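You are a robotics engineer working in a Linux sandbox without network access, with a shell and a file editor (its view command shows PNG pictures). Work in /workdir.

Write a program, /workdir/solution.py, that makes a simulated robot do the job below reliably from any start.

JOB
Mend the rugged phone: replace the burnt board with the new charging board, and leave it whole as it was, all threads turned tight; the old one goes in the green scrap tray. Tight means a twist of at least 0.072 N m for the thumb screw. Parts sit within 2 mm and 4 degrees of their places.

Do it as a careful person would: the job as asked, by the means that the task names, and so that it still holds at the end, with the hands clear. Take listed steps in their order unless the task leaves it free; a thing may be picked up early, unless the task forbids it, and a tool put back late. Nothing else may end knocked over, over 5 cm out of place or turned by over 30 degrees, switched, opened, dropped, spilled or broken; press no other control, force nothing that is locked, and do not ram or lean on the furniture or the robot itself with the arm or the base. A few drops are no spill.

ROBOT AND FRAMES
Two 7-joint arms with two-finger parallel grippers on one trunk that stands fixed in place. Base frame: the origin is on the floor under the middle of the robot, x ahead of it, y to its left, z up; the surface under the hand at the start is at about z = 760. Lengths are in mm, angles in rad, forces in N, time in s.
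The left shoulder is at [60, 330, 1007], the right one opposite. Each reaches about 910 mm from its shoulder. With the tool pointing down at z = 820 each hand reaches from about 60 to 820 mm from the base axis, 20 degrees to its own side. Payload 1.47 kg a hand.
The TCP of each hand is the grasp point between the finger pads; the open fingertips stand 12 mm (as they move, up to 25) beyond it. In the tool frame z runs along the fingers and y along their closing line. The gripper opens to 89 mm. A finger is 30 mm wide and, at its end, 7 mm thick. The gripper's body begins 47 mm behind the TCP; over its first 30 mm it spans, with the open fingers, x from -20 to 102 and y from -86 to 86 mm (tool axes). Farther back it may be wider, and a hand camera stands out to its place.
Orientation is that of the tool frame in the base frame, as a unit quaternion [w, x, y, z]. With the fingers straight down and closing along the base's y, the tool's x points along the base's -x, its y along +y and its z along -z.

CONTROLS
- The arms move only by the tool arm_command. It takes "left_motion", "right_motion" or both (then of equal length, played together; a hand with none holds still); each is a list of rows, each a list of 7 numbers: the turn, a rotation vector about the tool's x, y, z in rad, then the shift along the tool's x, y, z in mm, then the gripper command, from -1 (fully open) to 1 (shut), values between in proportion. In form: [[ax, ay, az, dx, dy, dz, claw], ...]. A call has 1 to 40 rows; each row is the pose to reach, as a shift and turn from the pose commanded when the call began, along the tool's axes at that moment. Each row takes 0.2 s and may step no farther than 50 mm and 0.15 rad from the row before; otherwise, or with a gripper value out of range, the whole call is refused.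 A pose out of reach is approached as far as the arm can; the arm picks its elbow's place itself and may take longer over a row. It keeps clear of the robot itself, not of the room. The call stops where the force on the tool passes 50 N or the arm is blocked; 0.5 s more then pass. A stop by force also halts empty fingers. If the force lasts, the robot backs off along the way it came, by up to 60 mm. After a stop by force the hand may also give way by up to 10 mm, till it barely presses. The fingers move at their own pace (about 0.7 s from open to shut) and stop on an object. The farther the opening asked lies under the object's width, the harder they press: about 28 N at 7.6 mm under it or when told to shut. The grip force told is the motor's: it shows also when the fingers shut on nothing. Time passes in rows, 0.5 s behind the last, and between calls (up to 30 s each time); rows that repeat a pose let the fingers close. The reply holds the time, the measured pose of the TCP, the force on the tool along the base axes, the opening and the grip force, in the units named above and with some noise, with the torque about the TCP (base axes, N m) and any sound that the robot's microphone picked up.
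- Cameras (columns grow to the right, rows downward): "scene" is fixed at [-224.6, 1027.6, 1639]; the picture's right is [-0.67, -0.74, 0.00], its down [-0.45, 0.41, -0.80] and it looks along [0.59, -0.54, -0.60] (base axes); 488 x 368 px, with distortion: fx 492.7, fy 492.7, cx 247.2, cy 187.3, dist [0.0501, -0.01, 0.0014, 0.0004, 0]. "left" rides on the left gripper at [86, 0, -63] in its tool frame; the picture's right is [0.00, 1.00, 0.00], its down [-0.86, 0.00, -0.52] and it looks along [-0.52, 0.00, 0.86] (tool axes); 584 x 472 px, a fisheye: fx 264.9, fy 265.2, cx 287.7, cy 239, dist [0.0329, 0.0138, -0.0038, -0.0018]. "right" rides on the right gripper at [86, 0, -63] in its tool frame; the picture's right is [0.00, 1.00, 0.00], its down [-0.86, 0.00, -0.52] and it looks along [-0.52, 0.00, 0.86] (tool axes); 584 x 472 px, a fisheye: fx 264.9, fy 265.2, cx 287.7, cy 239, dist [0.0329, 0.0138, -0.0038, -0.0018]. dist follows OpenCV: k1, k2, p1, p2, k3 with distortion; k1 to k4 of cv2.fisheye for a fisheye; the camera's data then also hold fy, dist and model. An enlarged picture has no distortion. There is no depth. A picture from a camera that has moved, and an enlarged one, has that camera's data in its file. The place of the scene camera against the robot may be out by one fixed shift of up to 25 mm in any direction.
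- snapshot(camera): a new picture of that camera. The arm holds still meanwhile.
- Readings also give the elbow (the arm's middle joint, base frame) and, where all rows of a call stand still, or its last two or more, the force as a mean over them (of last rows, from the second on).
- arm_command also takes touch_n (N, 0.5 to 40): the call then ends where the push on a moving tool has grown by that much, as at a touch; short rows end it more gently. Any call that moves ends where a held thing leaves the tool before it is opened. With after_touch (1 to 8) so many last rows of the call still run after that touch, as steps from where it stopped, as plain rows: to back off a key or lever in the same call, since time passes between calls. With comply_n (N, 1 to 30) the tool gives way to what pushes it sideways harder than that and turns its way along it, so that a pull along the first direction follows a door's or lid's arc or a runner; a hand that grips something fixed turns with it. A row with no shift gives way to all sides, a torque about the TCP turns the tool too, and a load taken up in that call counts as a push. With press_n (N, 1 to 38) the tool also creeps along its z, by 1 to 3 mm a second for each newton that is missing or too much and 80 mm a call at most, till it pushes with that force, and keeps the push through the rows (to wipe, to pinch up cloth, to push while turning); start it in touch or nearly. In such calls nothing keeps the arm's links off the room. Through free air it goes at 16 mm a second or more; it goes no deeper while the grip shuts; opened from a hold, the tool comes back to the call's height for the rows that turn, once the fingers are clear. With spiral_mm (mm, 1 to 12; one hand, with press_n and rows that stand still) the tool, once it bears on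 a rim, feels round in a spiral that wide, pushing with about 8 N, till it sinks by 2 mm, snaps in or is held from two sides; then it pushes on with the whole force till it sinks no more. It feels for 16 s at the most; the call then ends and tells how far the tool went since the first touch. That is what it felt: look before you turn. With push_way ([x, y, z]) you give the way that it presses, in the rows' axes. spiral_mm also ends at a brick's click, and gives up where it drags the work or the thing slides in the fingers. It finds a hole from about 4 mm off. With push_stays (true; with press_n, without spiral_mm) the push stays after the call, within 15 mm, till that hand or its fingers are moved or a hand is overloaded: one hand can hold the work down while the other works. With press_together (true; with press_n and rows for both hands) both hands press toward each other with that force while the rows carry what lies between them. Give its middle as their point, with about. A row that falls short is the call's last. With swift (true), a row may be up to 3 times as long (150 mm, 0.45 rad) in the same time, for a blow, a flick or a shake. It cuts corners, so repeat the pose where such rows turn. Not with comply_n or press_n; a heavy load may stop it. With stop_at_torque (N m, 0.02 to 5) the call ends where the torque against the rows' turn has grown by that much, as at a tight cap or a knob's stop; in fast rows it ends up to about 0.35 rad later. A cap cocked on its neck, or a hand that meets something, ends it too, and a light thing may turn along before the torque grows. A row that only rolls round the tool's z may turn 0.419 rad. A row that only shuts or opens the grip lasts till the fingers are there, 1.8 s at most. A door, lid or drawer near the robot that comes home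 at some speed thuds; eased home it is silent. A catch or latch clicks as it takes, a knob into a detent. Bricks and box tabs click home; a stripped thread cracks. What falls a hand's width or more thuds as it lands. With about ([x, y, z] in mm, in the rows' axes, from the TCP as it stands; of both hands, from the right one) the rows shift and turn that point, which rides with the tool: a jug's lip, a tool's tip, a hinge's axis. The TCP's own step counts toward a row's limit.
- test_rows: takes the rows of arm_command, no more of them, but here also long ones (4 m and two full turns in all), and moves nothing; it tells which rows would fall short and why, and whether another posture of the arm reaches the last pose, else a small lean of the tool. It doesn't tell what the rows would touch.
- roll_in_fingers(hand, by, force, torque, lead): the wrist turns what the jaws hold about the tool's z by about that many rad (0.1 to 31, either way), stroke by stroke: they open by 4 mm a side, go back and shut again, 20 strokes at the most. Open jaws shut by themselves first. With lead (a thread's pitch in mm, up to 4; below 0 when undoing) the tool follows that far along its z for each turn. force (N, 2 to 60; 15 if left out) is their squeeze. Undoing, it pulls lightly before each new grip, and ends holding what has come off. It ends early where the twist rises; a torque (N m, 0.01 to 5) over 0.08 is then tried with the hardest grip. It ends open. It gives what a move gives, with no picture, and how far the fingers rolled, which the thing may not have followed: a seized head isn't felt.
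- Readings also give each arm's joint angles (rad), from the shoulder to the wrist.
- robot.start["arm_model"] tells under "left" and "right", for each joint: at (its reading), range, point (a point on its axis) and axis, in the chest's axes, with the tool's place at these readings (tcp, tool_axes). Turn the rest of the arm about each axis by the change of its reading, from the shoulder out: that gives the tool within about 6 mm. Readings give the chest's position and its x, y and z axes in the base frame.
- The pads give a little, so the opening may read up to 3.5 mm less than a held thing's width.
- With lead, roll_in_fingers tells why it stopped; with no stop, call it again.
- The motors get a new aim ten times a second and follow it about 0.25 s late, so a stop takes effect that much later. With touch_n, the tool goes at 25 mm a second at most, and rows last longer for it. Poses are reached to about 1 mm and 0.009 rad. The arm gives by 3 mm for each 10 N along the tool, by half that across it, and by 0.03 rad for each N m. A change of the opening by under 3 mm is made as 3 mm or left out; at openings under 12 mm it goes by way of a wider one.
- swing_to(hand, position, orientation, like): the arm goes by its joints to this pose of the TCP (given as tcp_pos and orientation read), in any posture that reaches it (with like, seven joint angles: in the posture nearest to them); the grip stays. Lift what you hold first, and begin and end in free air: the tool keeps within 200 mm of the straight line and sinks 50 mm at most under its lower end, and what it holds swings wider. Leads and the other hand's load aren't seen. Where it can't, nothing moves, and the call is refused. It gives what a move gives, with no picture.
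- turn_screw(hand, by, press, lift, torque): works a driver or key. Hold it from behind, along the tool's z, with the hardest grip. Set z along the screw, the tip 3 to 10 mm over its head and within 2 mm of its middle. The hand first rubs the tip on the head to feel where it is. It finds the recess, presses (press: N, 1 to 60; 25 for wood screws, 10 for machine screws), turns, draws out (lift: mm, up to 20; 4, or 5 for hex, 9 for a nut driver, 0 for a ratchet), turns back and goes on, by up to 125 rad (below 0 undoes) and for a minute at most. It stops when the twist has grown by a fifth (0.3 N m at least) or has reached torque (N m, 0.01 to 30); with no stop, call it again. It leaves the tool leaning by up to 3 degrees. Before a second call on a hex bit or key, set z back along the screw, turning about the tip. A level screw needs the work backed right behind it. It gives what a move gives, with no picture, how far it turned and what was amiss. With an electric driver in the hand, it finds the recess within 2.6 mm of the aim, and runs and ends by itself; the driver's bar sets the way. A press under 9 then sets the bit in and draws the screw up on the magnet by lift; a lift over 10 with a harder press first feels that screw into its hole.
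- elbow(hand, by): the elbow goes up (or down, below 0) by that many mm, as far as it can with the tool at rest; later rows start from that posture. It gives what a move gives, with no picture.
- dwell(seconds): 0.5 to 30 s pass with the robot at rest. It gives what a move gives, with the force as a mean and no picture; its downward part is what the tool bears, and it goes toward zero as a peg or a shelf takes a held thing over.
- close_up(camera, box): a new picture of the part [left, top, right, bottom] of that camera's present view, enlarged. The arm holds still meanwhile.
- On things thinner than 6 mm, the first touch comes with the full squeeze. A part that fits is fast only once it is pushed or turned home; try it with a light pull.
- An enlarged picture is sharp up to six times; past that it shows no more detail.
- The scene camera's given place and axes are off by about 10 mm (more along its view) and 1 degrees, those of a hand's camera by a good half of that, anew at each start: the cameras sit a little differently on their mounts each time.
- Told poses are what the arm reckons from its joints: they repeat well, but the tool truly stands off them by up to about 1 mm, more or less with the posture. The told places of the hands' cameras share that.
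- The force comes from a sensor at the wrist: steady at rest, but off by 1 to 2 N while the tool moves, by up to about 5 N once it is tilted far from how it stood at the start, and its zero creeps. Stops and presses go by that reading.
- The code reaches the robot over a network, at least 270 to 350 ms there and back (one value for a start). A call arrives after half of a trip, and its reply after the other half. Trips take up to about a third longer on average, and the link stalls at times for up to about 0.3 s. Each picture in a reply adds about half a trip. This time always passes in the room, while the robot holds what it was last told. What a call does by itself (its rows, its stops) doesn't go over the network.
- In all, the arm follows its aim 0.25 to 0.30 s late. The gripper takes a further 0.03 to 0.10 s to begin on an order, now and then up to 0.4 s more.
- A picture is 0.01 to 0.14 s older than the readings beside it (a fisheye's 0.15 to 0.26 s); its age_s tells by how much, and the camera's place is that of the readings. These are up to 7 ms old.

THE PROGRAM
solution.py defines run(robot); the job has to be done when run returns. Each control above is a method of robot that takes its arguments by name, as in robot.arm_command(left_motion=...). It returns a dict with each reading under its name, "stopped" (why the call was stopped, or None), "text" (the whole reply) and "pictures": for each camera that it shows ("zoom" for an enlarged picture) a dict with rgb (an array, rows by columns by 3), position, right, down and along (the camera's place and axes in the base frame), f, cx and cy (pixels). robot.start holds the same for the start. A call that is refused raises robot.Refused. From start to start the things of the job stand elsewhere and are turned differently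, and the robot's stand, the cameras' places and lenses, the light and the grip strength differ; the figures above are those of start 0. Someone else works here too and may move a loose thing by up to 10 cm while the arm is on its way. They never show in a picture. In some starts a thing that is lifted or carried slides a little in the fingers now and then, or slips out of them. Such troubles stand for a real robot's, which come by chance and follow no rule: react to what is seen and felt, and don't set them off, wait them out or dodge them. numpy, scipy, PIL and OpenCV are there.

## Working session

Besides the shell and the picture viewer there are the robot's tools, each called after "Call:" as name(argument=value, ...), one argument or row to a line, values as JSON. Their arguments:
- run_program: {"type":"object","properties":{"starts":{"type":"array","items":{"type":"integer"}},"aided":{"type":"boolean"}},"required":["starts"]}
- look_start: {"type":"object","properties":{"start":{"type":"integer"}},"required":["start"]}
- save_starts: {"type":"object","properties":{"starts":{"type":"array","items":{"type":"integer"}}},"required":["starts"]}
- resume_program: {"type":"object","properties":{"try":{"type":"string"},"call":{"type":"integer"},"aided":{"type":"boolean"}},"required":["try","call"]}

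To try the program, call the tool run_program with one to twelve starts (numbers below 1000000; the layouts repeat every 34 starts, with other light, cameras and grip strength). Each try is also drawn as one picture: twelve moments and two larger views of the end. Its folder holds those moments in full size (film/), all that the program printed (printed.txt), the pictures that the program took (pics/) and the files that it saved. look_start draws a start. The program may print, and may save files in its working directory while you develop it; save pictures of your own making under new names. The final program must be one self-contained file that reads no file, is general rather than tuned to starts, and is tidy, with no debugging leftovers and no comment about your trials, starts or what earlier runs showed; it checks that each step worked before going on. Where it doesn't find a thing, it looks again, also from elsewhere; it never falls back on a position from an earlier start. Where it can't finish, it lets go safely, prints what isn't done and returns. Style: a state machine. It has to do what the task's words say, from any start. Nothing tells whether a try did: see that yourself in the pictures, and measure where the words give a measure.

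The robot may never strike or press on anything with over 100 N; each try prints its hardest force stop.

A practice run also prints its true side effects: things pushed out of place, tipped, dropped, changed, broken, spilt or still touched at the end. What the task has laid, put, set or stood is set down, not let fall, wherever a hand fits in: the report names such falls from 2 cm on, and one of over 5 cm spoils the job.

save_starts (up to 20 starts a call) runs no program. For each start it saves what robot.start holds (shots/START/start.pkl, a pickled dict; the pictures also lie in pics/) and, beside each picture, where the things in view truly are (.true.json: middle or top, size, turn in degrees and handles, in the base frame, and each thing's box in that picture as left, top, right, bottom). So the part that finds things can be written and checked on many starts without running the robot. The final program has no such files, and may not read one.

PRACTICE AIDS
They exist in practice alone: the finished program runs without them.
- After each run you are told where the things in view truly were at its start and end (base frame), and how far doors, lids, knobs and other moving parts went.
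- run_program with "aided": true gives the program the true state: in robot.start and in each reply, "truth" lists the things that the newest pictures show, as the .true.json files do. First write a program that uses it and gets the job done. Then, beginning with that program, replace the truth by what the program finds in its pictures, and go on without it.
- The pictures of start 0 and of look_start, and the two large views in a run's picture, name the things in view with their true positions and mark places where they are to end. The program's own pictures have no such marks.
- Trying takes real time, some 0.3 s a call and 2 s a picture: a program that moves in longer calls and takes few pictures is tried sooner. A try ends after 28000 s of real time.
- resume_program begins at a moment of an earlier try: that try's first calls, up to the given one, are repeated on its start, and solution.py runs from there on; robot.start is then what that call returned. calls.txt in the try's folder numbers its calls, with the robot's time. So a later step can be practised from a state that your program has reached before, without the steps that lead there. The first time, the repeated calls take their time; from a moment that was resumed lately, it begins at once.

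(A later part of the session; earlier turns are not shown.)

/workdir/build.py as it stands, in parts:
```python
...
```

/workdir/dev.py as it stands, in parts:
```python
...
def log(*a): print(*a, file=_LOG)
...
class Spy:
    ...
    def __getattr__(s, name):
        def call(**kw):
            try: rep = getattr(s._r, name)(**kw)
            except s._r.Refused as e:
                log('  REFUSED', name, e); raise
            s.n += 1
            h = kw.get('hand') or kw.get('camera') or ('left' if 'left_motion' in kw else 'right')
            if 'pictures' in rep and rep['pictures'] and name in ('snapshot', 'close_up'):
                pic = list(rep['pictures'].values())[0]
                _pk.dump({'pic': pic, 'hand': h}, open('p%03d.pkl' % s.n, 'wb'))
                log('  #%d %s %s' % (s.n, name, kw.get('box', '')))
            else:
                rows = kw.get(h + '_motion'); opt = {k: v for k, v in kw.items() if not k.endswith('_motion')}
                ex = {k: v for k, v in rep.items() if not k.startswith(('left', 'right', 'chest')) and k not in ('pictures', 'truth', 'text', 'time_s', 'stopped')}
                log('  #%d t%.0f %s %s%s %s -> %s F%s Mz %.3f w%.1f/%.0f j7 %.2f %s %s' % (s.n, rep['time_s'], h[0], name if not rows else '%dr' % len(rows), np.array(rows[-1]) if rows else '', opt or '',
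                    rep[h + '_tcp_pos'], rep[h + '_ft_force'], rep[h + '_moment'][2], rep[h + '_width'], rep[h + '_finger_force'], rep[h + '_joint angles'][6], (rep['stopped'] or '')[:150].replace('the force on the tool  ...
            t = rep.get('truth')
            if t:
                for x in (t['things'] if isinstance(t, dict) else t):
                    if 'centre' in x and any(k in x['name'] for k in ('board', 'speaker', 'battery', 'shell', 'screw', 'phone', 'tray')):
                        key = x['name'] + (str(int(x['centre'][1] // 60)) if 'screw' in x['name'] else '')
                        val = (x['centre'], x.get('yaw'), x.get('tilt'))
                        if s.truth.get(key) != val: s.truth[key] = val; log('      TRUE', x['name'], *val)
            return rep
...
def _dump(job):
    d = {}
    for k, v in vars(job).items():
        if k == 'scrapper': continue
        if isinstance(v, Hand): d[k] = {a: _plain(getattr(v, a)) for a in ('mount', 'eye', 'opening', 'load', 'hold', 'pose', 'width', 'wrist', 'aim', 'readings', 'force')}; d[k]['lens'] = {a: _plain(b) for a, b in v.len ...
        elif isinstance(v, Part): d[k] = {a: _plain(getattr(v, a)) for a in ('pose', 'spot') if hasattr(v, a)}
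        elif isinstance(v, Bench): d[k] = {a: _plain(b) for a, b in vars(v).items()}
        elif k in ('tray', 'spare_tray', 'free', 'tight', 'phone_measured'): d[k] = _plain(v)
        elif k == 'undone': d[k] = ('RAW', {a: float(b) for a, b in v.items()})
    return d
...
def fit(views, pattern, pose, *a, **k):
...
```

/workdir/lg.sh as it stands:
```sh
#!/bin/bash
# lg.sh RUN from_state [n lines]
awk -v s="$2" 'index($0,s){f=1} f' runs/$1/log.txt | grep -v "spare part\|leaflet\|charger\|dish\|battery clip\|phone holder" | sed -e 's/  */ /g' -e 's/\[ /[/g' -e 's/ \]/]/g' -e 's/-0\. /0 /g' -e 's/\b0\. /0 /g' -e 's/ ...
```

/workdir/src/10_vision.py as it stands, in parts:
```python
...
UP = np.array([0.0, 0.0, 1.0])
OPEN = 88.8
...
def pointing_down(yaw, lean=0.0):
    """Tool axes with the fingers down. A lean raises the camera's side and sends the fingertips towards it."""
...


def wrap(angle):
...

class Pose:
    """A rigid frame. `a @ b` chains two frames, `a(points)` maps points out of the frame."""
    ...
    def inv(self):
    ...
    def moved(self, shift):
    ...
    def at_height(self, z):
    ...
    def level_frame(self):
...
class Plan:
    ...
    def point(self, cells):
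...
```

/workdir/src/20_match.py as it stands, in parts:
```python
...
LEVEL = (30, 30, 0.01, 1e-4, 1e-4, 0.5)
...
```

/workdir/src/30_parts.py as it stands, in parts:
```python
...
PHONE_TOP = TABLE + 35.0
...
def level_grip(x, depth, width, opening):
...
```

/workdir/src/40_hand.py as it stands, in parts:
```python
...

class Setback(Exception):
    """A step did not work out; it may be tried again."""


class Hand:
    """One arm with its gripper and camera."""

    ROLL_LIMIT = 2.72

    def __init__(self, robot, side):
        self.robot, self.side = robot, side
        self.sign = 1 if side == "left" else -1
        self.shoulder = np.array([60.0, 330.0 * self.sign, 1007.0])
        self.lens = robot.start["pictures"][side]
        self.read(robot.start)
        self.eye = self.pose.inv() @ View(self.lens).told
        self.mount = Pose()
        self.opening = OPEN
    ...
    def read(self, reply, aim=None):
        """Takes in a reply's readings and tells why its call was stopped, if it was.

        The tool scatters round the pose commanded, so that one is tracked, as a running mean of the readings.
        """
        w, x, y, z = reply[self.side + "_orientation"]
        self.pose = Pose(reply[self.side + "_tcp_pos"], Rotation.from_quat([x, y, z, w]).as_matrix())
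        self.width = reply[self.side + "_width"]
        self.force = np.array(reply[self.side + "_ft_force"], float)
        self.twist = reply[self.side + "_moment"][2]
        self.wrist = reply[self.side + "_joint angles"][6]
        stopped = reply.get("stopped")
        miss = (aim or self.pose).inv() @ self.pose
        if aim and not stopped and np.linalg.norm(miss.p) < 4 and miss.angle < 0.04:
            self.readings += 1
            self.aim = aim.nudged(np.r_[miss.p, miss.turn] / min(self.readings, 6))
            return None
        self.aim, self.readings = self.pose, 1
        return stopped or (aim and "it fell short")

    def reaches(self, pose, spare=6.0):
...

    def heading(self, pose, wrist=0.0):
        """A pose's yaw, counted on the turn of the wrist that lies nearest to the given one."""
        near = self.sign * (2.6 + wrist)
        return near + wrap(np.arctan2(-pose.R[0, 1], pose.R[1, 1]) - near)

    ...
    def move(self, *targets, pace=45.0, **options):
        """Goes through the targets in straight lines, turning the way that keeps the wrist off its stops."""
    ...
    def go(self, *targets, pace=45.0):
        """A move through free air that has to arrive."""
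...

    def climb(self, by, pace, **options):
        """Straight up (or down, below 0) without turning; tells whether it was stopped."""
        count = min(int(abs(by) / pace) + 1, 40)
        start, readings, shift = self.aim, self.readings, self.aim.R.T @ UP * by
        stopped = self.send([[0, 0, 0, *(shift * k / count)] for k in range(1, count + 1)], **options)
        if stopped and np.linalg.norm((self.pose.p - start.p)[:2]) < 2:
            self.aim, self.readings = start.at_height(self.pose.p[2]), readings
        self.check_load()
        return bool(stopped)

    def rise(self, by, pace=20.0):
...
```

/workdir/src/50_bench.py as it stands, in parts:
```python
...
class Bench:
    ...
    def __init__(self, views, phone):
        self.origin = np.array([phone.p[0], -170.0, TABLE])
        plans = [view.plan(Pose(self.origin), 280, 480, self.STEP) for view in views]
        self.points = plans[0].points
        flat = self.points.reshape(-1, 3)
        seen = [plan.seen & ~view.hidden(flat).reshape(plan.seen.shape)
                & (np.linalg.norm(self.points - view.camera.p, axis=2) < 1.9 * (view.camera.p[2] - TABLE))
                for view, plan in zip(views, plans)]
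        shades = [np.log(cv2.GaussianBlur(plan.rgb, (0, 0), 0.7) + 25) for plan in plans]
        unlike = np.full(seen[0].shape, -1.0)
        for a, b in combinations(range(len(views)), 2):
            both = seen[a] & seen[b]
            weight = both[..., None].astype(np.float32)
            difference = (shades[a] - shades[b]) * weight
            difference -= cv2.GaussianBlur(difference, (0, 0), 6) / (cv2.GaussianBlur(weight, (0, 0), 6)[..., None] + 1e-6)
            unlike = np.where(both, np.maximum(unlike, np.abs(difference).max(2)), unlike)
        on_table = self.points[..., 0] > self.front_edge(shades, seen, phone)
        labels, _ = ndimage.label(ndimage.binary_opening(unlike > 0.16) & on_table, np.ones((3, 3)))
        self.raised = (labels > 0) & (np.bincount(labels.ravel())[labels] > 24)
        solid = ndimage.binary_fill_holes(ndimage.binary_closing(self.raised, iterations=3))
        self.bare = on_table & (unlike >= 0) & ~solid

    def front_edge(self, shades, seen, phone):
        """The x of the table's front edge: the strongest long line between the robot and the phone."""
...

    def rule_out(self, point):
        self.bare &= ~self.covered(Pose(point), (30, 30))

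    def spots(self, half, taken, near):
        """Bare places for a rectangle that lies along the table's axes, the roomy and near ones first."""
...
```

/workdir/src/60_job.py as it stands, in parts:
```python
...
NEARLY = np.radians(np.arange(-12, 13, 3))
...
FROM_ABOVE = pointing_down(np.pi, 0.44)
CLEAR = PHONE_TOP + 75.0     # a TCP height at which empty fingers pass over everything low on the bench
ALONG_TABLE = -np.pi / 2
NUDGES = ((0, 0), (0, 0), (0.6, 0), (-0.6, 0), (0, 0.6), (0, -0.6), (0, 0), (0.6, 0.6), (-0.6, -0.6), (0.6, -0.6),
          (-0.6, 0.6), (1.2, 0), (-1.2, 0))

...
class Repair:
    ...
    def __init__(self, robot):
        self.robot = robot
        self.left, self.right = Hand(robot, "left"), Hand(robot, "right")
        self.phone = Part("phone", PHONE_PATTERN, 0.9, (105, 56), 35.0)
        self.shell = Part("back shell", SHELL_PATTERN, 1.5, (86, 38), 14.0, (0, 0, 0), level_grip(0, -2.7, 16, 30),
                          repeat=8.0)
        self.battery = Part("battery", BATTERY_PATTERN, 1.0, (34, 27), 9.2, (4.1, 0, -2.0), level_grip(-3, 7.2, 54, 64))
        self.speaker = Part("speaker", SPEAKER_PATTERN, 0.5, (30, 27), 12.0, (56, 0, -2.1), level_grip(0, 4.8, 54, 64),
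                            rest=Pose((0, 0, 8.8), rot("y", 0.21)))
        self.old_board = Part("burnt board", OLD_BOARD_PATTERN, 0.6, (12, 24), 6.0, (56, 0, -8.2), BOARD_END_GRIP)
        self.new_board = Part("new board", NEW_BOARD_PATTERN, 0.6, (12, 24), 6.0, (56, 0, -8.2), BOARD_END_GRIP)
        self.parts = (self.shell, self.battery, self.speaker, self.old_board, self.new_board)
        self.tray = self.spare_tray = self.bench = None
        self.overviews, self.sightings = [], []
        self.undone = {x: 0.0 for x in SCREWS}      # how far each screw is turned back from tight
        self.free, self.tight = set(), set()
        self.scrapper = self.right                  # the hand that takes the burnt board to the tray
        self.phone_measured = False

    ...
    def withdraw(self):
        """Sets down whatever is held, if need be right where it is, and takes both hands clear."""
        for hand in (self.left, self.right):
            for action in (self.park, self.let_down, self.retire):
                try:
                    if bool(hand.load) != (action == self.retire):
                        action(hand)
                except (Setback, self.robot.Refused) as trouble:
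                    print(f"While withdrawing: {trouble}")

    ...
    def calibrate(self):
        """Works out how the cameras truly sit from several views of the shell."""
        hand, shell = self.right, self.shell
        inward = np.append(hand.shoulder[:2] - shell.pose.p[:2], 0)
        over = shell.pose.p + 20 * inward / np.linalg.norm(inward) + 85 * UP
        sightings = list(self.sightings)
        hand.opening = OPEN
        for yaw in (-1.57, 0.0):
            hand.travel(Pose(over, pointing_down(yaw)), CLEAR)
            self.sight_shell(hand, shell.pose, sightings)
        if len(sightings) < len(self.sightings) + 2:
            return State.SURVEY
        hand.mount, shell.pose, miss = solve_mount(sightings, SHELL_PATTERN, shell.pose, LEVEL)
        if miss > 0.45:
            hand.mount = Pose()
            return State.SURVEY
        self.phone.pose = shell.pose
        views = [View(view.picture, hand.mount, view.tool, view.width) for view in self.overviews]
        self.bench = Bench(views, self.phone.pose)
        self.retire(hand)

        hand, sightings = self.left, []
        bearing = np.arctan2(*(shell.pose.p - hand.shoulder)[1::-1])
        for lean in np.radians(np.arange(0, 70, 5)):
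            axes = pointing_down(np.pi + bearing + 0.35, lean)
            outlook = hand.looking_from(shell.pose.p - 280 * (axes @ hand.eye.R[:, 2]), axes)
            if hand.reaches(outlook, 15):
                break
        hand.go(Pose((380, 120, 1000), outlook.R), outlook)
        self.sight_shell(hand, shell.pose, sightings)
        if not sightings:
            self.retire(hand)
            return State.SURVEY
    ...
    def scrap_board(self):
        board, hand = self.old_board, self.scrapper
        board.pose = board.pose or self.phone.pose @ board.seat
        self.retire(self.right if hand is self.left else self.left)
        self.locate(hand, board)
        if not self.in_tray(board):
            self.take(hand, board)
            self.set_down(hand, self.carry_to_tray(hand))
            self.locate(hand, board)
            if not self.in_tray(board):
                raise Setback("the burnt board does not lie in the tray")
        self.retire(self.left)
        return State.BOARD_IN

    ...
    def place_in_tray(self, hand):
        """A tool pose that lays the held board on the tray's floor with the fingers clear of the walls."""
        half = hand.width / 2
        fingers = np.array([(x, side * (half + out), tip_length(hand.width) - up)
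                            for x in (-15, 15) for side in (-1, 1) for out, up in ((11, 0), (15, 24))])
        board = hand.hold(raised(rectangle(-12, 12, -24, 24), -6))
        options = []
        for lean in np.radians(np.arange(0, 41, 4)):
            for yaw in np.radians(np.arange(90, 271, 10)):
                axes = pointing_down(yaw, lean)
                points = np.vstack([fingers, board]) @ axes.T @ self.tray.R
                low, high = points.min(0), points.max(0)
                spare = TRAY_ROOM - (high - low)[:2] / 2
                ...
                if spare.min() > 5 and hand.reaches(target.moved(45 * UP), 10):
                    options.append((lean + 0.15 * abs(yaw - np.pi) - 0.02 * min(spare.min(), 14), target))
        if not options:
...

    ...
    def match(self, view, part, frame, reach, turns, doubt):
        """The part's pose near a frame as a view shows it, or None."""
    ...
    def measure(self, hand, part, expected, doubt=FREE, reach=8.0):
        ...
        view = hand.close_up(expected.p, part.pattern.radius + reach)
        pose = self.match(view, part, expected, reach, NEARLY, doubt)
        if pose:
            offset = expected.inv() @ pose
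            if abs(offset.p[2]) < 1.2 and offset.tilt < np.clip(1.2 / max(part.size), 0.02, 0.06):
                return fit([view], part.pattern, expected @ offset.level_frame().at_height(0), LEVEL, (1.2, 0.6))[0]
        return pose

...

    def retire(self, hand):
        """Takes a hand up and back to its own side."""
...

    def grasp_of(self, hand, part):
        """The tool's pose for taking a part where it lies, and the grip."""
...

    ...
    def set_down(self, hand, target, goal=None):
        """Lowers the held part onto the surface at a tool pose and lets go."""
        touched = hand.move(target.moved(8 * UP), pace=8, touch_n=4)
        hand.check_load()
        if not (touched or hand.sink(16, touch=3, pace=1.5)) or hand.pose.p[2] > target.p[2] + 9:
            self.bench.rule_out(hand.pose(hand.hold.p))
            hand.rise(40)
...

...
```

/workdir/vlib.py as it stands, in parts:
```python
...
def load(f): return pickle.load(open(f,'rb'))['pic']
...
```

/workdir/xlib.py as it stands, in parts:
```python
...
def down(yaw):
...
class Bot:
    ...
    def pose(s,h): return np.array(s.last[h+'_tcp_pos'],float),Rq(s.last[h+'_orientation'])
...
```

View /workdir/runs/013_start0/film.png

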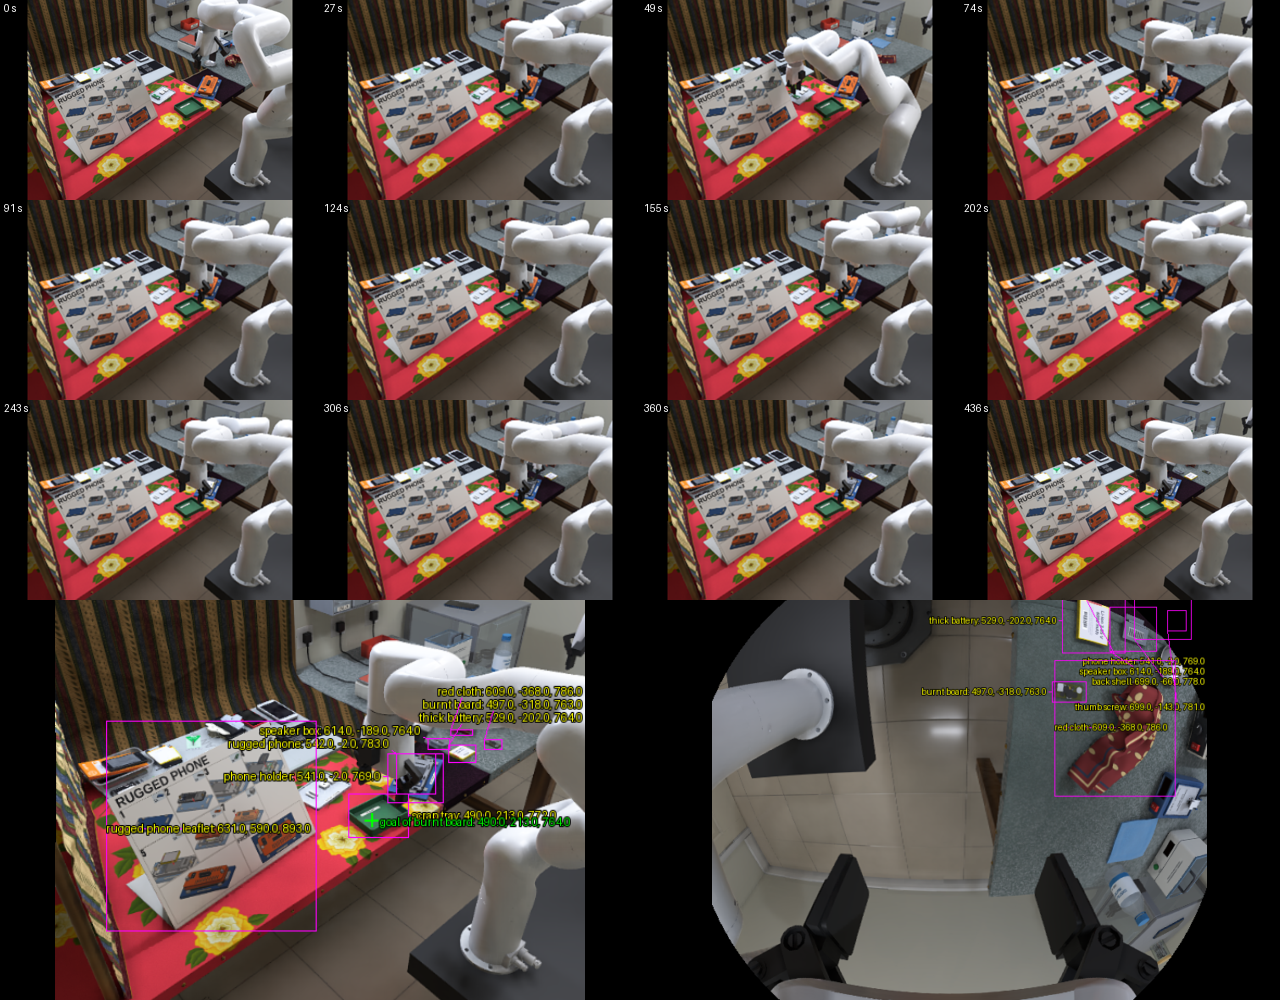

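```bash
cd /workdir && cat bench_view.py; cat > pv.py <<'E'
"""pv.py RUN n n n ... -> montage of the program's pictures in v/a.png"""
import sys,pickle,cv2,numpy as np
ims=[]
for a in sys.argv[1:]:
    if '_' in a: run=a; continue
    im=np.ascontiguousarray(np.asarray(pickle.load(open('runs/%s/p%03d.pkl'%(run,int(a)),'rb'))['pic']['rgb'])[...,::-1])
    im=cv2.resize(im,(int(im.shape[1]*430/im.shape[0]),430),interpolation=cv2.INTER_AREA); cv2.putText(im,a,(4,16),0,.6,(0,255,255),2); ims.append(im)
rows=[np.hstack(ims[i:i+3]) for i in range(0,len(ims),3)]; W=max(r.shape[1] for r in rows)
cv2.imwrite('v/a.png',np.vstack([np.pad(r,((0,0),(0,W-r.shape[1]),(0,0))) for r in rows]))
E
grep "snapshot" runs/013_start0/log.txt | head -3 | tr '\n' ' '; python3 pv.py 013_start0 92 5 118
```

```text
from vlib import *
ims=[]
for r in sys.argv[1:]:
    d=pickle.load(open(sorted(glob.glob(f'runs/{r}/state_*FETCH*'))[0],'rb'))
    m=Pose(*d['right']['mount'][1:]); ph=Pose(*d['phone']['pose'][1:])
    V=[]
    for f in sorted(glob.glob(f'runs/{r}/p*.pkl')):
        if load(f).get('model')=='fisheye' and len(V)<3: V.append(lv(f,'right',m))
    B=Bench(V,ph)
    pl=[v.plan(Pose(B.origin),280,480,4) for v in V]
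    row=[(p.rgb*p.seen[...,None]).astype(np.uint8)[...,::-1] for p in pl]
    u=np.repeat(np.clip(B.unlike*600,0,255).astype(np.uint8)[...,None],3,2); u[B.unlike<0]=(128,0,0)
    o=row[1].copy(); o[B.bare]=o[B.bare]//2+np.array([0,127,0],np.uint8); o[B.raised]=(0,0,255)
    ims.append(cv2.resize(np.hstack(row+[u,o])[::-1],None,fx=1.5,fy=1.5))
mont(ims,'v/a.png',2 if len(ims)>2 else 1)
  #4 snapshot    #7 snapshot    #10 snapshot  
```

View /workdir/v/a.png

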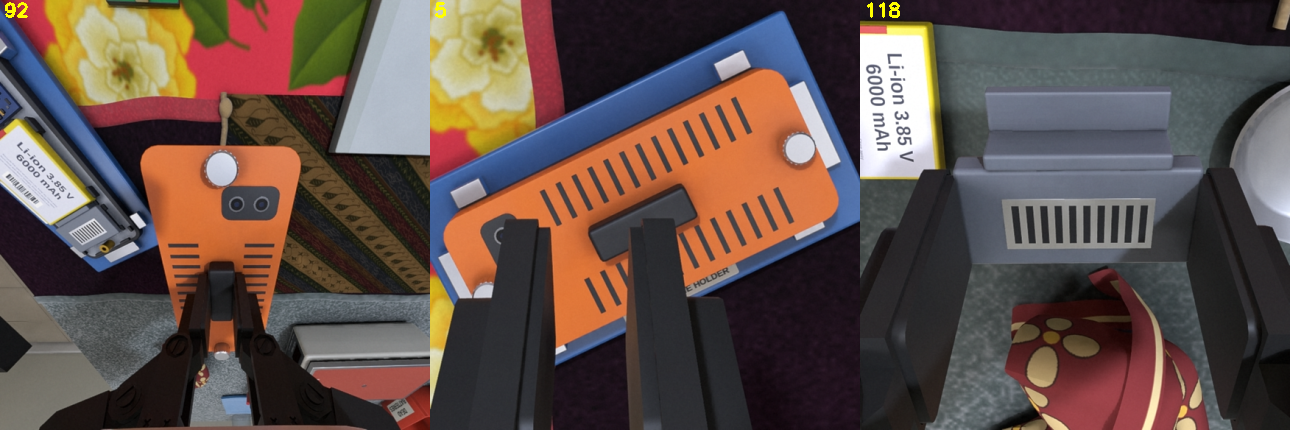

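```bash
cd /workdir && cat > xc.py <<'E'
def experiment(job, spy):
    h = job.right; R = spy._r
    job.retire(job.left)
    h.opening = 48
    h.go(Pose((566,-48,880), pointing_down(np.radians(-64), 0.35)))
    def rows_to(t):
        s = h.aim.inv() @ t
        return [[*map(float, s.turn), *map(float, s.p), 0.0]]
    for yaw in (-180, -150, -120, -90, 150):
        for lean in (0, 0.35):
            t = Pose((484,216,880), pointing_down(np.radians(yaw), lean))
            r = R.test_rows(right_motion=rows_to(t))
            log('TEST', yaw, lean, h.reaches(t), {k: v for k, v in r.items() if k not in ('pictures','truth') and not k.startswith(('left','chest','right'))})
    orig = R.arm_command
    t = Pose((484,216,880), pointing_down(np.pi, 0))
    class W:
        def arm_command(s, **k):
            r = orig(**k); log(r['text']); return r
    h.robot = W()
    h.move(t, pace=30)
E
python3 build.py dev x=xc.py
```

```text
1408 lines
```

Call:
run_program(
  starts=[0],
  aided=true,
)

```text
start 0: the program ran to its end; ended at 16 s after 13 calls; force stops 0; side effects: none; picture: runs/014_start0/film.png
truly, at the start (base frame, mm): phone holder middle [541.0, -2.0, 769.0], turned -64.0 degrees; rugged phone middle [541.0, -2.0, 783.0], turned -64.0 degrees; charging board middle [676.0, 279.0, 774.0], turned -82.0 degrees; back shell middle [541.0, -2.0, 794.0], turned -64.0 degrees; thumb screw middle [507.0, 67.0, 797.0], turned -64.0 degrees; thumb screw middle [575.0, -71.0, 797.0], turned -64.0 degrees; green scrap tray top [490.0, 213.0, 764.0], turned -95.0 degrees; scrap tray middle [490.0, 213.0, 772.0], turned -95.0 degrees; red cloth middle [609.0, -368.0, 786.0], its own corners [[618.0, -289.0, 762.0], [630.0, -373.0,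 775.0], [559.0, -437.0, 760.0], [539.0, -471.0, 812.0]], 22% lying open; screw dish middle [715.0, -225.0, 767.0], turned -90.0 degrees; spare part tray middle [675.0, 243.0, 767.0], turned -82.0 degrees
truly, at the end (base frame, mm): phone holder middle [541.0, -2.0, 769.0], turned -64.0 degrees; rugged phone middle [541.0, -2.0, 783.0], turned -64.0 degrees; charging board middle [676.0, 279.0, 774.0], turned -82.0 degrees; back shell middle [541.0, -2.0, 794.0], turned -64.0 degrees; thumb screw middle [507.0, 67.0, 797.0], turned -64.0 degrees; thumb screw middle [575.0, -71.0, 797.0], turned -64.0 degrees; green scrap tray top [490.0, 213.0, 764.0], turned -95.0 degrees; scrap tray middle [490.0, 213.0, 772.0], turned -95.0 degrees; spare part tray middle [675.0, 243.0, 767.0], turned -82.0 degrees; rugged phone leaflet middle [631.0, 590.0, 893.0], turned -85.0 degrees; opening strip middle [880.0, 319.0, 772.0], turned -85.0 degrees; tweezer leg middle [889.0, 367.0, 776.0], turned to -0.0 degrees (shut 0.0, open 3.0)
truly, parts that move: temperature dial turns from 0 (shut) to 120 (open) degrees: 0 at the start, 0 to 0 on the way, 0 at the end; wallet flap turns from 178 (shut) to 0 (open) degrees: 0 at the start, 0 to 0 on the way, 0 at the end; warming plate switch turns from -12 (shut) to 12 (open) degrees: -12 at the start, -12 to -12 on the way, -12 at the end; tweezer leg turns from 0 (shut) to 3 (open) degrees: -0 at the start, -0 to -0 on the way, -0 at the end
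```

```bash
cd /workdir && grep -v "TRUE" runs/014_start0/log.txt | cut -c1-420
```

```text
  #1 t4 l 14r[  0.     0.    -1.57  79.23 167.62  44.6   -1.  ]  -> [319.6, 400.2, 1039.8] F[-0.1, 0.2, -0.4] Mz -0.010 w88.8/0 j7 -1.65  
  #2 t7 r 11r[  -0.2     0.31    1.11 -128.    101.9   152.6    -0.08]  -> [566.4, -47.9, 879.8] F[-0.1, 0.3, -0.1] Mz 0.040 w48.1/0 j7 -2.12  
TEST -180 0 True {'stopped': None, 'text': 'every row is in reach', 'every row is in reach': ''}
TEST -180 0.35 True {'stopped': None, 'text': 'every row is in reach', 'every row is in reach': ''}
TEST -150 0 True {'stopped': None, 'text': 'every row is in reach', 'every row is in reach': ''}
TEST -150 0.35 True {'stopped': None, 'text': 'every row is in reach', 'every row is in reach': ''}
TEST -120 0 True {'stopped': None, 'text': 'every row is in reach', 'every row is in reach': ''}
TEST -120 0.35 True {'stopped': None, 'text': 'every row is in reach', 'every row is in reach': ''}
TEST -90 0 True {'stopped': None, 'text': 'every row is in reach', 'every row is in reach': ''}
TEST -90 0.35 True {'stopped': None, 'text': 'every row is in reach', 'every row is in reach': ''}
TEST 150 0 True {'stopped': None, 'text': 'every row is in reach', 'every row is in reach': ''}
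TEST 150 0.35 True {'stopped': None, 'text': 'every row is in reach', 'every row is in reach': ''}
time_s: 15.4
left_tcp_pos: [319.7, 400.3, 1039.9]
left_orientation: [0.0, -0.707, 0.708, -0.001]
left_ft_force: [-0.3, 0.2, -0.1]
left_moment: [-0.04, -0.05, 0.0]
left_width: 88.8
left_finger_force: 0.0
left_joint angles: [0.068, -0.759, -0.234, 2.447, -0.159, 1.442, -1.655]
left_elbow: [-103.9, 353.0, 1255.2]
right_tcp_pos: [484.2, 216.6, 880.8]
right_orientation: [0.0, 1.0, -0.002, -0.001]
right_ft_force: [0.3, 0.2, 0.0]
right_moment: [-0.03, 0.05, 0.0]
right_width: 48.1
right_finger_force: 0.0
right_joint angles: [1.325, 1.147, -1.063, 0.859, 0.925, 1.506, 0.602]
right_elbow: [172.2, -72.2, 1103.9]
right joints allow a turn about the tool's z of: [2.443, -3.84]
chest position: [0.0, -0.1, 1007.1]
chest axes: [[1.0, 0.0, 0.0], [0.0, 1.0, 0.0], [0.0, 0.0, 1.0]]
```

```bash
cd /workdir && sed -n 129,131p runs/013_start0/calls.txt | cut -c1-300; python3 - <<'E'
import pickle,numpy as np
s=pickle.load(open('shots/0/start.pkl','rb'))
m=s['arm_model']['right']
print(type(m), list(m) if isinstance(m,dict) else len(m))
for k,v in m.items(): print(k,v)
E
./lg.sh 013_start21 "STATE SCRAP" 14 | tail -6; grep -B2 SETBACK runs/013_start21/log.txt | cut -c1-200 | tail -8
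```

```text
129 306.1 s arm_command
130 309.6 s arm_command
131 313.8 s arm_command
<class 'dict'> ['at', 'range', 'point', 'axis', 'slides', 'tcp', 'tool_axes']
at [1.45299, -0.33947, -0.87685, 2.06001, -0.26791, 1.31249, -2.46615]
range [[-3.05433, 3.05433], [-2.02458, 2.05949], [-3.05433, 3.05433], [-0.05236, 3.15905], [-3.05433, 3.05433], [-1.65806, 3.10669], [-3.05433, 3.05433]]
point [[60.0, -330.0, 0.0], [60.0, -330.0, 0.0], [48.5, -426.9, 276.3], [92.3, -400.2, 287.5], [378.6, -197.3, 272.3], [378.6, -197.3, 272.3], [437.9, -149.8, 175.3]]
axis [[0.0, 0.0, 1.0], [-0.9931, 0.1175, 0.0], [-0.0391, -0.3307, 0.9429], [-0.5499, 0.795, 0.256], [0.7548, 0.6042, -0.2552], [-0.6249, 0.7807, -0.0001], [0.0003, 0.0002, -1.0]]
slides [False, False, False, False, False, False, False]
tcp [438.0, -149.8, 25.5]
tool_axes [[-1.0, 0.0005, -0.0003], [0.0005, 1.0, 0.0002], [0.0003, 0.0002, -1.0]]
 #131 t298 r 4r[0 0 0 -1.72 0 4.7 -0.26] T4 -> [710.8, -336.1, 808.2] F[-0.7, 0.9, 0.1] Mz -0.050 w56.0/0 j7 -1.07 
 #132 t299 r 1r[0 0 0 0 0 0 0.19] -> [710.3, -335.9, 808.6] F[-0.8, 1.1, 0.5] Mz -0.030 w48.0/28 j7 -1.07 
 TRUE burnt board [710.0, -337.0, 784.0] -99.0 0
 #133 t301 r 5r[0 0 0 4.13 0.01 -11.27 0.19] -> [709.7, -336.5, 820.6] F[-0.7, 1.2, 0.1] Mz -0.040 w48.0/27 j7 -1.07 
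 TRUE burnt board [709.0, -338.0, 796.0] -99.0 0
 #134 t306 r 16r[-0.29 -0.23 1.38 383.45 -118.23 91.93 0.19] -> [662.6, 15.2, 866.6] F[0.0, 1.3, -0.1] Mz -0.010 w48.0/28 j7 0.81 
--
  #176 t375 r 11r[  -0.22   -0.25    1.05   40.64 -117.68  -16.63    0.19]  -> [702.6, 23.3, 829.0] F[-0.2, 0.9, 0.0] Mz -0.020 w48.0/27 j7 0.39  
      TRUE burnt board [698.0, 20.0, 805.0] -147.0 7
SETBACK Setback the right hand did not get there (it fell short)
--
  #190 t398 r 11r[  -0.22   -0.25    1.05   39.87 -115.63  -16.7     0.19]  -> [702.8, 23.5, 828.9] F[-0.3, 1.5, -0.1] Mz -0.050 w48.0/27 j7 0.39  
      TRUE burnt board [697.0, 20.0, 805.0] -147.0 8
SETBACK Setback the right hand did not get there (it fell short)
```

```bash
cd /workdir && python3 - <<'E'
def sub(f,a,b,n=1):
    s=open(f).read(); assert s.count(a)>=1,(f,a); open(f,'w').write(s.replace(a,b,n))
sub('dev.py',"            t = rep.get('truth')","""                odd = [l for l in rep['text'].split('\\n') if not l.startswith(('left', 'right', 'chest', 'time_s', 'stopped in row', 'truth'))]
                if odd: log('      TEXT', ' | '.join(odd)[:400])
                if rows and len(rows) > 5 and np.linalg.norm(rows[-1][3:6]) > 90 or odd: log('      JOINTS', rep[h + '_joint angles'], rep[h + '_elbow'])
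            t = rep.get('truth')""")
sub('src/60_job.py','9.2, (4.1, 0, -2.0), level_grip(-3, 7.2, 54, 64)','9.0, (4.1, 0, -2.5), level_grip(-3, 6.7, 54, 64)')
sub('src/60_job.py','''        pose = self.match(view, part, expected, reach, NEARLY, doubt)
''','''        pose = self.match(view, part, expected, reach, NEARLY, doubt)
''')
sub('src/60_job.py','''                return fit([view], part.pattern, expected @ offset.level_frame().at_height(0), LEVEL, (1.2, 0.6))[0]
        return pose''','''                flat, agreement = fit([view], part.pattern, expected @ offset.level_frame().at_height(0), LEVEL)
                return flat if agreement > 0.85 else pose
        return pose''')
E
cat > xd.py <<'E'
def experiment(job, spy):
    h = job.right
    try: job.scrap_board()
    except Setback as e: log('SETBACK', e)
E
python3 build.py dev from=runs/013_start0/state_122_SCRAP_BOARD.pkl x=xd.py
```

```text
1396 lines
```

Call:
resume_program(
  try="013_start0",
  call=122,
  aided=true,
)

```text
start 0: the program ran to its end; ended at 310 s after 8 calls; force stops 0; side effects: rp burnt is still touched; picture: runs/015_start0/film.png
truly, at the start (base frame, mm): phone holder middle [541.0, -2.0, 769.0], turned -64.0 degrees; rugged phone middle [541.0, -2.0, 783.0], turned -64.0 degrees; charging board middle [676.0, 279.0, 774.0], turned -82.0 degrees; back shell middle [541.0, -2.0, 794.0], turned -64.0 degrees; thumb screw middle [507.0, 67.0, 797.0], turned -64.0 degrees; thumb screw middle [575.0, -71.0, 797.0], turned -64.0 degrees; green scrap tray top [490.0, 213.0, 764.0], turned -95.0 degrees; scrap tray middle [490.0, 213.0, 772.0], turned -95.0 degrees; red cloth middle [609.0, -368.0, 786.0], its own corners [[618.0, -289.0, 762.0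], [630.0, -373.0, 775.0], [559.0, -437.0, 760.0], [539.0, -471.0, 812.0]], 22% lying open; screw dish middle [715.0, -225.0, 767.0], turned -90.0 degrees; spare part tray middle [675.0, 243.0, 767.0], turned -82.0 degrees
truly, at the end (base frame, mm): phone holder middle [541.0, -2.0, 769.0], turned -64.0 degrees; rugged phone middle [542.0, -2.0, 783.0], turned -64.0 degrees; charging board middle [645.0, 113.0, 763.0], turned -90.0 degrees; speaker box middle [614.0, -189.0, 764.0], turned -90.0 degrees; thick battery middle [529.0, -202.0, 764.0], turned -90.0 degrees; back shell middle [699.0, -66.0, 778.0], turned -90.0 degrees; thumb screw middle [699.0, 11.0, 782.0], turned -103.0 degrees; thumb screw middle [699.0, -143.0, 781.0], turned -116.0 degrees; burnt board middle [508.0, 116.0, 805.0], turned -139.0 degrees; green scrap tray top [490.0, 213.0, 764.0], turned -95.0 degrees; scrap tray middle [490.0, 213.0, 772.0], turned -95.0 degrees; spare part tray middle [675.0, 243.0, 767.0], turned -82.0 degrees; screw dish middle [715.0, -225.0, 767.0], turned -90.0 degrees; rugged phone leaflet middle [631.0, 590.0, 893.0], turned -85.0 degrees; opening strip middle [880.0, 319.0, 772.0], turned -85.0 degrees; wallet flap middle [939.0, 45.0, 773.0], turned to 0.0 degrees (shut 178.0, open 0.0)
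truly, parts that move: wallet flap turns from 178 (shut) to 0 (open) degrees: 0 at the start, 0 to 0 on the way, 0 at the end; temperature dial turns from 0 (shut) to 120 (open) degrees: 0 at the start, 0 to 0 on the way, 0 at the end; warming plate switch turns from -12 (shut) to 12 (open) degrees: -12 at the start, -12 to -12 on the way, -12 at the end; charger switch turns from -12 (shut) to 12 (open) degrees: -12 at the start, -12 to -12 on the way, -12 at the end; battery clip turns from 0 (shut) to 100 (open) degrees: -0 at the start, -0 to -0 on the way, -0 at the end; tweezer leg turns from 0 (shut) to 3 (open) degrees: -0 at the start, -0 to -0 on the way, -0 at the end
```

```bash
cd /workdir; ./lg.sh 015_start0 "#123" 40 420 | grep -v "TRUE\|fit"
```

```text
 #123 t297 r 6r[0.13 0.13 -0.43 155.23 -48.06 11.07 -0.26] -> [565.0, -50.1, 860.2] F[-0.4, 0.0, 0.3] Mz 0.020 w55.9/0 j7 -1.00 
 JOINTS [2.539, -1.353, -1.576, 1.66, -1.063, 1.353, -1.0] [326.1, -449.0, 1070.1]
 #124 close_up [229, 229, 337, 337]
 #125 t299 r 1r[0 0 0 -5.03 0.79 15.17 -0.26] -> [565.5, -48.3, 844.2] F[-0.7, 0.2, 0.3] Mz 0.010 w55.9/0 j7 -1.00 
 #126 t301 r 4r[0 0 0 -10.71 -0.02 29.07 -0.26] T6 -> [565.5, -48.3, 812.7] F[-0.6, 0.3, 0.2] Mz 0.020 w55.9/0 j7 -1.01 
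 #127 t303 r 4r[0 0 0 -1.71 0 4.7 -0.26] T4 -> [565.8, -48.7, 808.2] F[-0.7, 0.1, 0.3] Mz 0.010 w55.9/0 j7 -1.01 
 #128 t304 r 1r[0 0 0 0 0 0 0.19] -> [565.3, -48.9, 808.6] F[-2.8, -1.5, 1.2] Mz 0.030 w48.1/28 j7 -1.02 
 #129 t306 r 5r[0 0 0 4.11 -0.01 -11.27 0.19] -> [565.7, -48.8, 820.1] F[-0.5, 0.2, 0.1] Mz 0.020 w48.1/28 j7 -1.01 
 #130 t310 r 18r[-0.35 -0.22 2. 259.26 42.96 85.86 0.19] -> [514.0, 121.3, 828.2] F[-0.6, -0.1, 0.3] Mz 0.000 w48.1/28 j7 0.71 
 JOINTS [3.06, -1.389, -1.604, 1.506, -1.471, 1.452, 0.712] [352.0, -301.0, 1058.2]
SETBACK the right hand did not get there (it fell short)
```

```bash
cd /workdir
python3 - <<'E'
def sub(f,a,b,n=1):
    s=open(f).read(); assert s.count(a)>=1,(f,a); open(f,'w').write(s.replace(a,b,n))
f='src/40_hand.py'
sub(f,'''    ROLL_LIMIT = 2.72
''','''    ROLL_LIMIT = 2.72
    ELBOW_UP = (-0.26, -0.75, 0.0, 2.45, 0.0, 1.44, -1.83)     # the joints at rest; from here none meets its stop
''')
sub(f,'''        self.wrist = reply[self.side + "_joint angles"][6]
''','''        self.swivel, self.wrist = (reply[self.side + "_joint angles"][k] for k in (2, 6))
''')
sub(f,'''        near = self.sign * (2.6 + wrist)
''','''        near = self.bearing(pose.p) + self.sign * (np.pi + wrist)
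''')
sub(f,'''    def heading(self''','''    def bearing(self, point):
        return np.arctan2(point[1] - self.shoulder[1], point[0] - self.shoulder[0])

    def heading(self''')
sub(f,'''    def climb(self''','''    def retire(self):
        """Goes up and back to its own side, and rests there with the elbow up."""
        rest = Pose((320, 400 * self.sign, 1040), pointing_down(self.sign * np.pi / 2))
        if np.linalg.norm(self.pose.p - rest.p) > 10:
            if self.pose.p[2] < CLEAR:
                self.rise(CLEAR - self.pose.p[2], pace=40)
            self.opening = OPEN
            self.go(Pose((min(self.pose.p[0], 380), self.pose.p[1], 1020), self.pose.R), rest)
        if abs(self.swivel) > 0.3:
            x, y, z, w = Rotation.from_matrix(rest.R).as_quat().tolist()
            self.read(self.robot.swing_to(hand=self.side, position=rest.p.tolist(), orientation=[w, x, y, z],
                                          like=list(self.ELBOW_UP)))

    def climb(self''')
sub(f,'''class Setback''','''CLEAR = PHONE_TOP + 75.0     # a TCP height at which empty fingers pass over everything low on the bench


class Setback''')
f='src/60_job.py'
s=open(f).read()
i=s.index('    def retire('); j=s.index('    def grasp_of(')
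s=s[:i]+s[j:]
import re
s=s.replace('CLEAR = PHONE_TOP + 75.0     # a TCP height at which empty fingers pass over everything low on the bench\n','')
s=s.replace('self.retire(self.right if hand is self.left else self.left)','(self.right if hand is self.left else self.left).retire()')
s=re.sub(r'self\.retire\(([\w.]+)\)',r'\1.retire()',s)
s=s.replace('''            for action in (self.park, self.let_down, self.retire):
                try:
                    if bool(hand.load) != (action == self.retire):''','''            for action in (self.park, self.let_down, Hand.retire):
                try:
                    if bool(hand.load) != (action is Hand.retire):''')
s=s.replace('''        self.left.retire()
        self.overviews''','''        self.left.retire()
        hand.retire()
        self.overviews''')
s=s.replace('for yaw in (-1.57, 0.0):','for yaw in (-1.9, -0.4):')
s=s.replace('''        bearing = np.arctan2(*(shell.pose.p - hand.shoulder)[1::-1])
''','').replace('np.pi + bearing + 0.35','np.pi + hand.bearing(shell.pose.p) + 0.35')
s=s.replace('''                    options.append((lean + 0.15 * abs(yaw - np.pi) - 0.02 * min(spare.min(), 14), target))''','''                    askew = abs(wrap(yaw - np.pi - hand.bearing(target.p)))
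                    options.append(((target @ hand.hold).tilt + 0.15 * askew - 0.02 * min(spare.min(), 14), target))''')
s=s.replace('''or hand.pose.p[2] > target.p[2] + 9:
''','''or hand.pose.p[2] > target.p[2] + leeway:
''').replace('''        touched = hand.move(target.moved(8 * UP), pace=8, touch_n=4)
''','''        leeway = 3.5 + 2 * self.bench.refusals
        touched = hand.move(target.moved(8 * UP), pace=8, touch_n=4)
''')
open(f,'w').write(s)
f='src/50_bench.py'
sub(f,'''        self.bare = on_table & (unlike >= 0) & ~solid
''','''        self.bare = on_table & (unlike >= 0) & ~solid
        self.refusals = 0
''')
sub(f,'''    def rule_out(self, point):
''','''    def rule_out(self, point):
        """Marks a place where a part met something on its way down."""
        self.refusals += 1
''')
sub('dev.py',"'wrist', 'aim'","'wrist', 'swivel', 'aim'")
E
grep -n "retire" src/60_job.py | wc -l; python3 build.py dev
```

```text
12
1406 lines
```

Call:
run_program(
  starts=[0,2],
  aided=true,
)

```text
start 0: the program ran to its end; ended at 717 s after 309 calls; force stops 0; side effects: none; picture: runs/016_start0/film.png
truly, at the start (base frame, mm): phone holder middle [541.0, -2.0, 769.0], turned -64.0 degrees; rugged phone middle [541.0, -2.0, 783.0], turned -64.0 degrees; charging board middle [676.0, 279.0, 774.0], turned -82.0 degrees; back shell middle [541.0, -2.0, 794.0], turned -64.0 degrees; thumb screw middle [507.0, 67.0, 797.0], turned -64.0 degrees; thumb screw middle [575.0, -71.0, 797.0], turned -64.0 degrees; green scrap tray top [490.0, 213.0, 764.0], turned -95.0 degrees; scrap tray middle [490.0, 213.0, 772.0], turned -95.0 degrees; red cloth middle [609.0, -368.0, 786.0], its own corners [[618.0, -289.0, 762.0], [630.0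, -373.0, 775.0], [559.0, -437.0, 760.0], [539.0, -471.0, 812.0]], 22% lying open; screw dish middle [715.0, -225.0, 767.0], turned -90.0 degrees; spare part tray middle [675.0, 243.0, 767.0], turned -82.0 degrees
truly, at the end (base frame, mm): phone holder middle [542.0, -2.0, 769.0], turned -64.0 degrees; rugged phone middle [542.0, -2.0, 783.0], turned -64.0 degrees; charging board middle [567.0, -52.0, 784.0], turned -64.0 degrees; back shell middle [542.0, -2.0, 794.0], turned -64.0 degrees; thumb screw middle [508.0, 67.0, 797.0], turned 178.0 degrees; thumb screw middle [576.0, -71.0, 797.0], turned -177.0 degrees; burnt board middle [484.0, 213.0, 767.0], turned -170.0 degrees; green scrap tray top [490.0, 213.0, 764.0], turned -95.0 degrees; scrap tray middle [490.0, 213.0, 772.0], turned -95.0 degrees; red cloth middle [609.0, -368.0, 786.0], its own corners [[618.0, -289.0, 762.0], [630.0, -373.0, 775.0], [559.0, -437.0, 760.0], [539.0, -471.0, 812.0]], 22% lying open; rugged phone leaflet middle [631.0, 590.0, 893.0], turned -85.0 degrees
truly, parts that move: wallet flap turns from 178 (shut) to 0 (open) degrees: 0 at the start, 0 to 0 on the way, 0 at the end; temperature dial turns from 0 (shut) to 120 (open) degrees: 0 at the start, 0 to 0 on the way, 0 at the end; warming plate switch turns from -12 (shut) to 12 (open) degrees: -12 at the start, -12 to -12 on the way, -12 at the end; charger switch turns from -12 (shut) to 12 (open) degrees: -12 at the start, -12 to -12 on the way, -12 at the end; battery clip turns from 0 (shut) to 100 (open) degrees: -0 at the start, -0 to -0 on the way, -0 at the end; tweezer leg turns from 0 (shut) to 3 (open) degrees: -0 at the start, -0 to -0 on the way, -0 at the end
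While taking off the back shell: there is no level footing for the back shell
While taking out the speaker: there is no level footing for the speaker
time_s: 629.8
left_tcp_pos: [320.1, 399.6, 1039.9]
left_orientation: [0.001, -0.707, 0.707, 0.003]
left_ft_force: [0.0, 0.1, 0.0]
left_mean force: [-0.1, 0.03, 0.05]
left_moment: [-0.02, -0.01, -0.01]
left_width: 88.8
left_finger_force: 0.1
left_joint angles: [0.096, -0.761, -0.246, 2.445, -0.176, 1.445, -1.634]
left_elbow: [-103.0, 359.0, 1253.7]
right_tcp_pos: [508.3, 67.8, 823.0]
right_orientation: [0.001, 0.999, -0.034, -0.001]
right_ft_force: [-0.4, 0.3, 0.8]
right_mean force: [-0.53, 0.3, 0.73]
right_moment: [-0.07, -0.07, 0.01]
right_width: 21.9
right_finger_force: 0.1
right_joint angles: [0.7, 0.592, 0.031, 1.646, -0.023, 0.908, 0.808]
right_elbow: [217.0, -194.9, 1221.0]
chest position: [0.0, -0.1, 1007.1]
chest axes: [[1.0, 0.0, 0.0], [0.0, 1.0, 0.0], [0.0, 0.0, 1.0]]
fingers rolled: 4.119
strokes: 3
stopped: the twist at the wrist rose to the torque asked for
time_s: 704.9
left_tcp_pos: [320.1, 399.6, 1039.9]
left_orientation: [0.001, -0.707, 0.707, 0.003]
left_ft_force: [-0.3, 0.0, 0.3]
left_mean force: [-0.26, -0.02, 0.17]
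left_moment: [-0.01, -0.03, -0.01]
left_width: 88.8
left_finger_force: 0.0
left_joint angles: [0.096, -0.761, -0.248, 2.445, -0.176, 1.445, -1.634]
left_elbow: [-103.0, 359.0, 1253.7]
right_tcp_pos: [575.5, -70.8, 822.6]
right_orientation: [-0.001, 0.952, -0.308, 0.001]
right_ft_force: [-0.3, 0.5, 0.7]
right_mean force: [-0.29, 0.51, 0.68]
right_moment: [-0.08, -0.07, 0.0]
right_width: 21.9
right_finger_force: 0.1
right_joint angles: [0.571, 0.524, -0.12, 1.765, 0.079, 0.857, 1.04]
right_elbow: [225.1, -232.0, 1235.0]
chest position: [0.0, -0.1, 1007.1]
chest axes: [[1.0, 0.0, 0.0], [0.0, 1.0, 0.0], [0.0, 0.0, 1.0]]
fingers rolled: 4.119
strokes: 3
stopped: the twist at the wrist rose to the torque asked for
The phone is mended.

start 2: the program ran to its end; ended at 376 s after 159 calls; force stops 0; side effects: none; picture: runs/016_start2/film.png
truly, at the start (base frame, mm): phone holder middle [623.0, 0.0, 769.0], turned -110.0 degrees; rugged phone middle [623.0, 0.0, 783.0], turned -110.0 degrees; charging board middle [796.0, 286.0, 774.0], turned -103.0 degrees; back shell middle [623.0, 0.0, 794.0], turned -110.0 degrees; thumb screw middle [650.0, 73.0, 797.0], turned -110.0 degrees; thumb screw middle [597.0, -72.0, 797.0], turned -110.0 degrees; green scrap tray top [634.0, 258.0, 764.0], turned -100.0 degrees; scrap tray middle [634.0, 258.0, 772.0], turned -100.0 degrees; red cloth middle [709.0, -368.0, 786.0], its own corners [[718.0, -289.0, 762.0], [730.0, -373.0, 775.0], [659.0, -437.0, 760.0], [639.0, -471.0, 812.0]], 22% lying open
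truly, at the end (base frame, mm): phone holder middle [623.0, 0.0, 769.0], turned -110.0 degrees; rugged phone middle [623.0, 0.0, 783.0], turned -110.0 degrees; charging board middle [592.0, -186.0, 763.0], turned -118.0 degrees; back shell middle [623.0, 0.0, 794.0], turned -110.0 degrees; thumb screw middle [649.0, 73.0, 800.0], turned -143.0 degrees; thumb screw middle [598.0, -72.0, 800.0], turned 42.0 degrees; green scrap tray top [634.0, 258.0, 764.0], turned -100.0 degrees; scrap tray middle [634.0, 258.0, 772.0], turned -100.0 degrees
truly, parts that move: temperature dial turns from 0 (shut) to 120 (open) degrees: 0 at the start, 0 to 0 on the way, 0 at the end; charger switch turns from -12 (shut) to 12 (open) degrees: -12 at the start, -12 to -12 on the way, -12 at the end; warming plate switch turns from -12 (shut) to 12 (open) degrees: -12 at the start, -12 to -12 on the way, -12 at the end; wallet flap turns from 178 (shut) to 0 (open) degrees: 0 at the start, 0 to 0 on the way, 0 at the end; tweezer leg turns from 0 (shut) to 3 (open) degrees: -0 at the start, -0 to -0 on the way, -0 at the end
While undoing the thumb screws: a screw is still in its thread
While undoing the thumb screws: a screw is still in its thread
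While undoing the thumb screws: a screw is still in its thread
While undoing the thumb screws: a screw is still in its thread
While undoing the thumb screws: a screw is still in its thread
Not done: undoing the thumb screws; taking off the back shell; taking out the battery; taking out the speaker; putting the burnt board in the scrap tray; fitting the new board; fitting the speaker; fitting the battery; fitting the back shell; tightening the thumb screws
```

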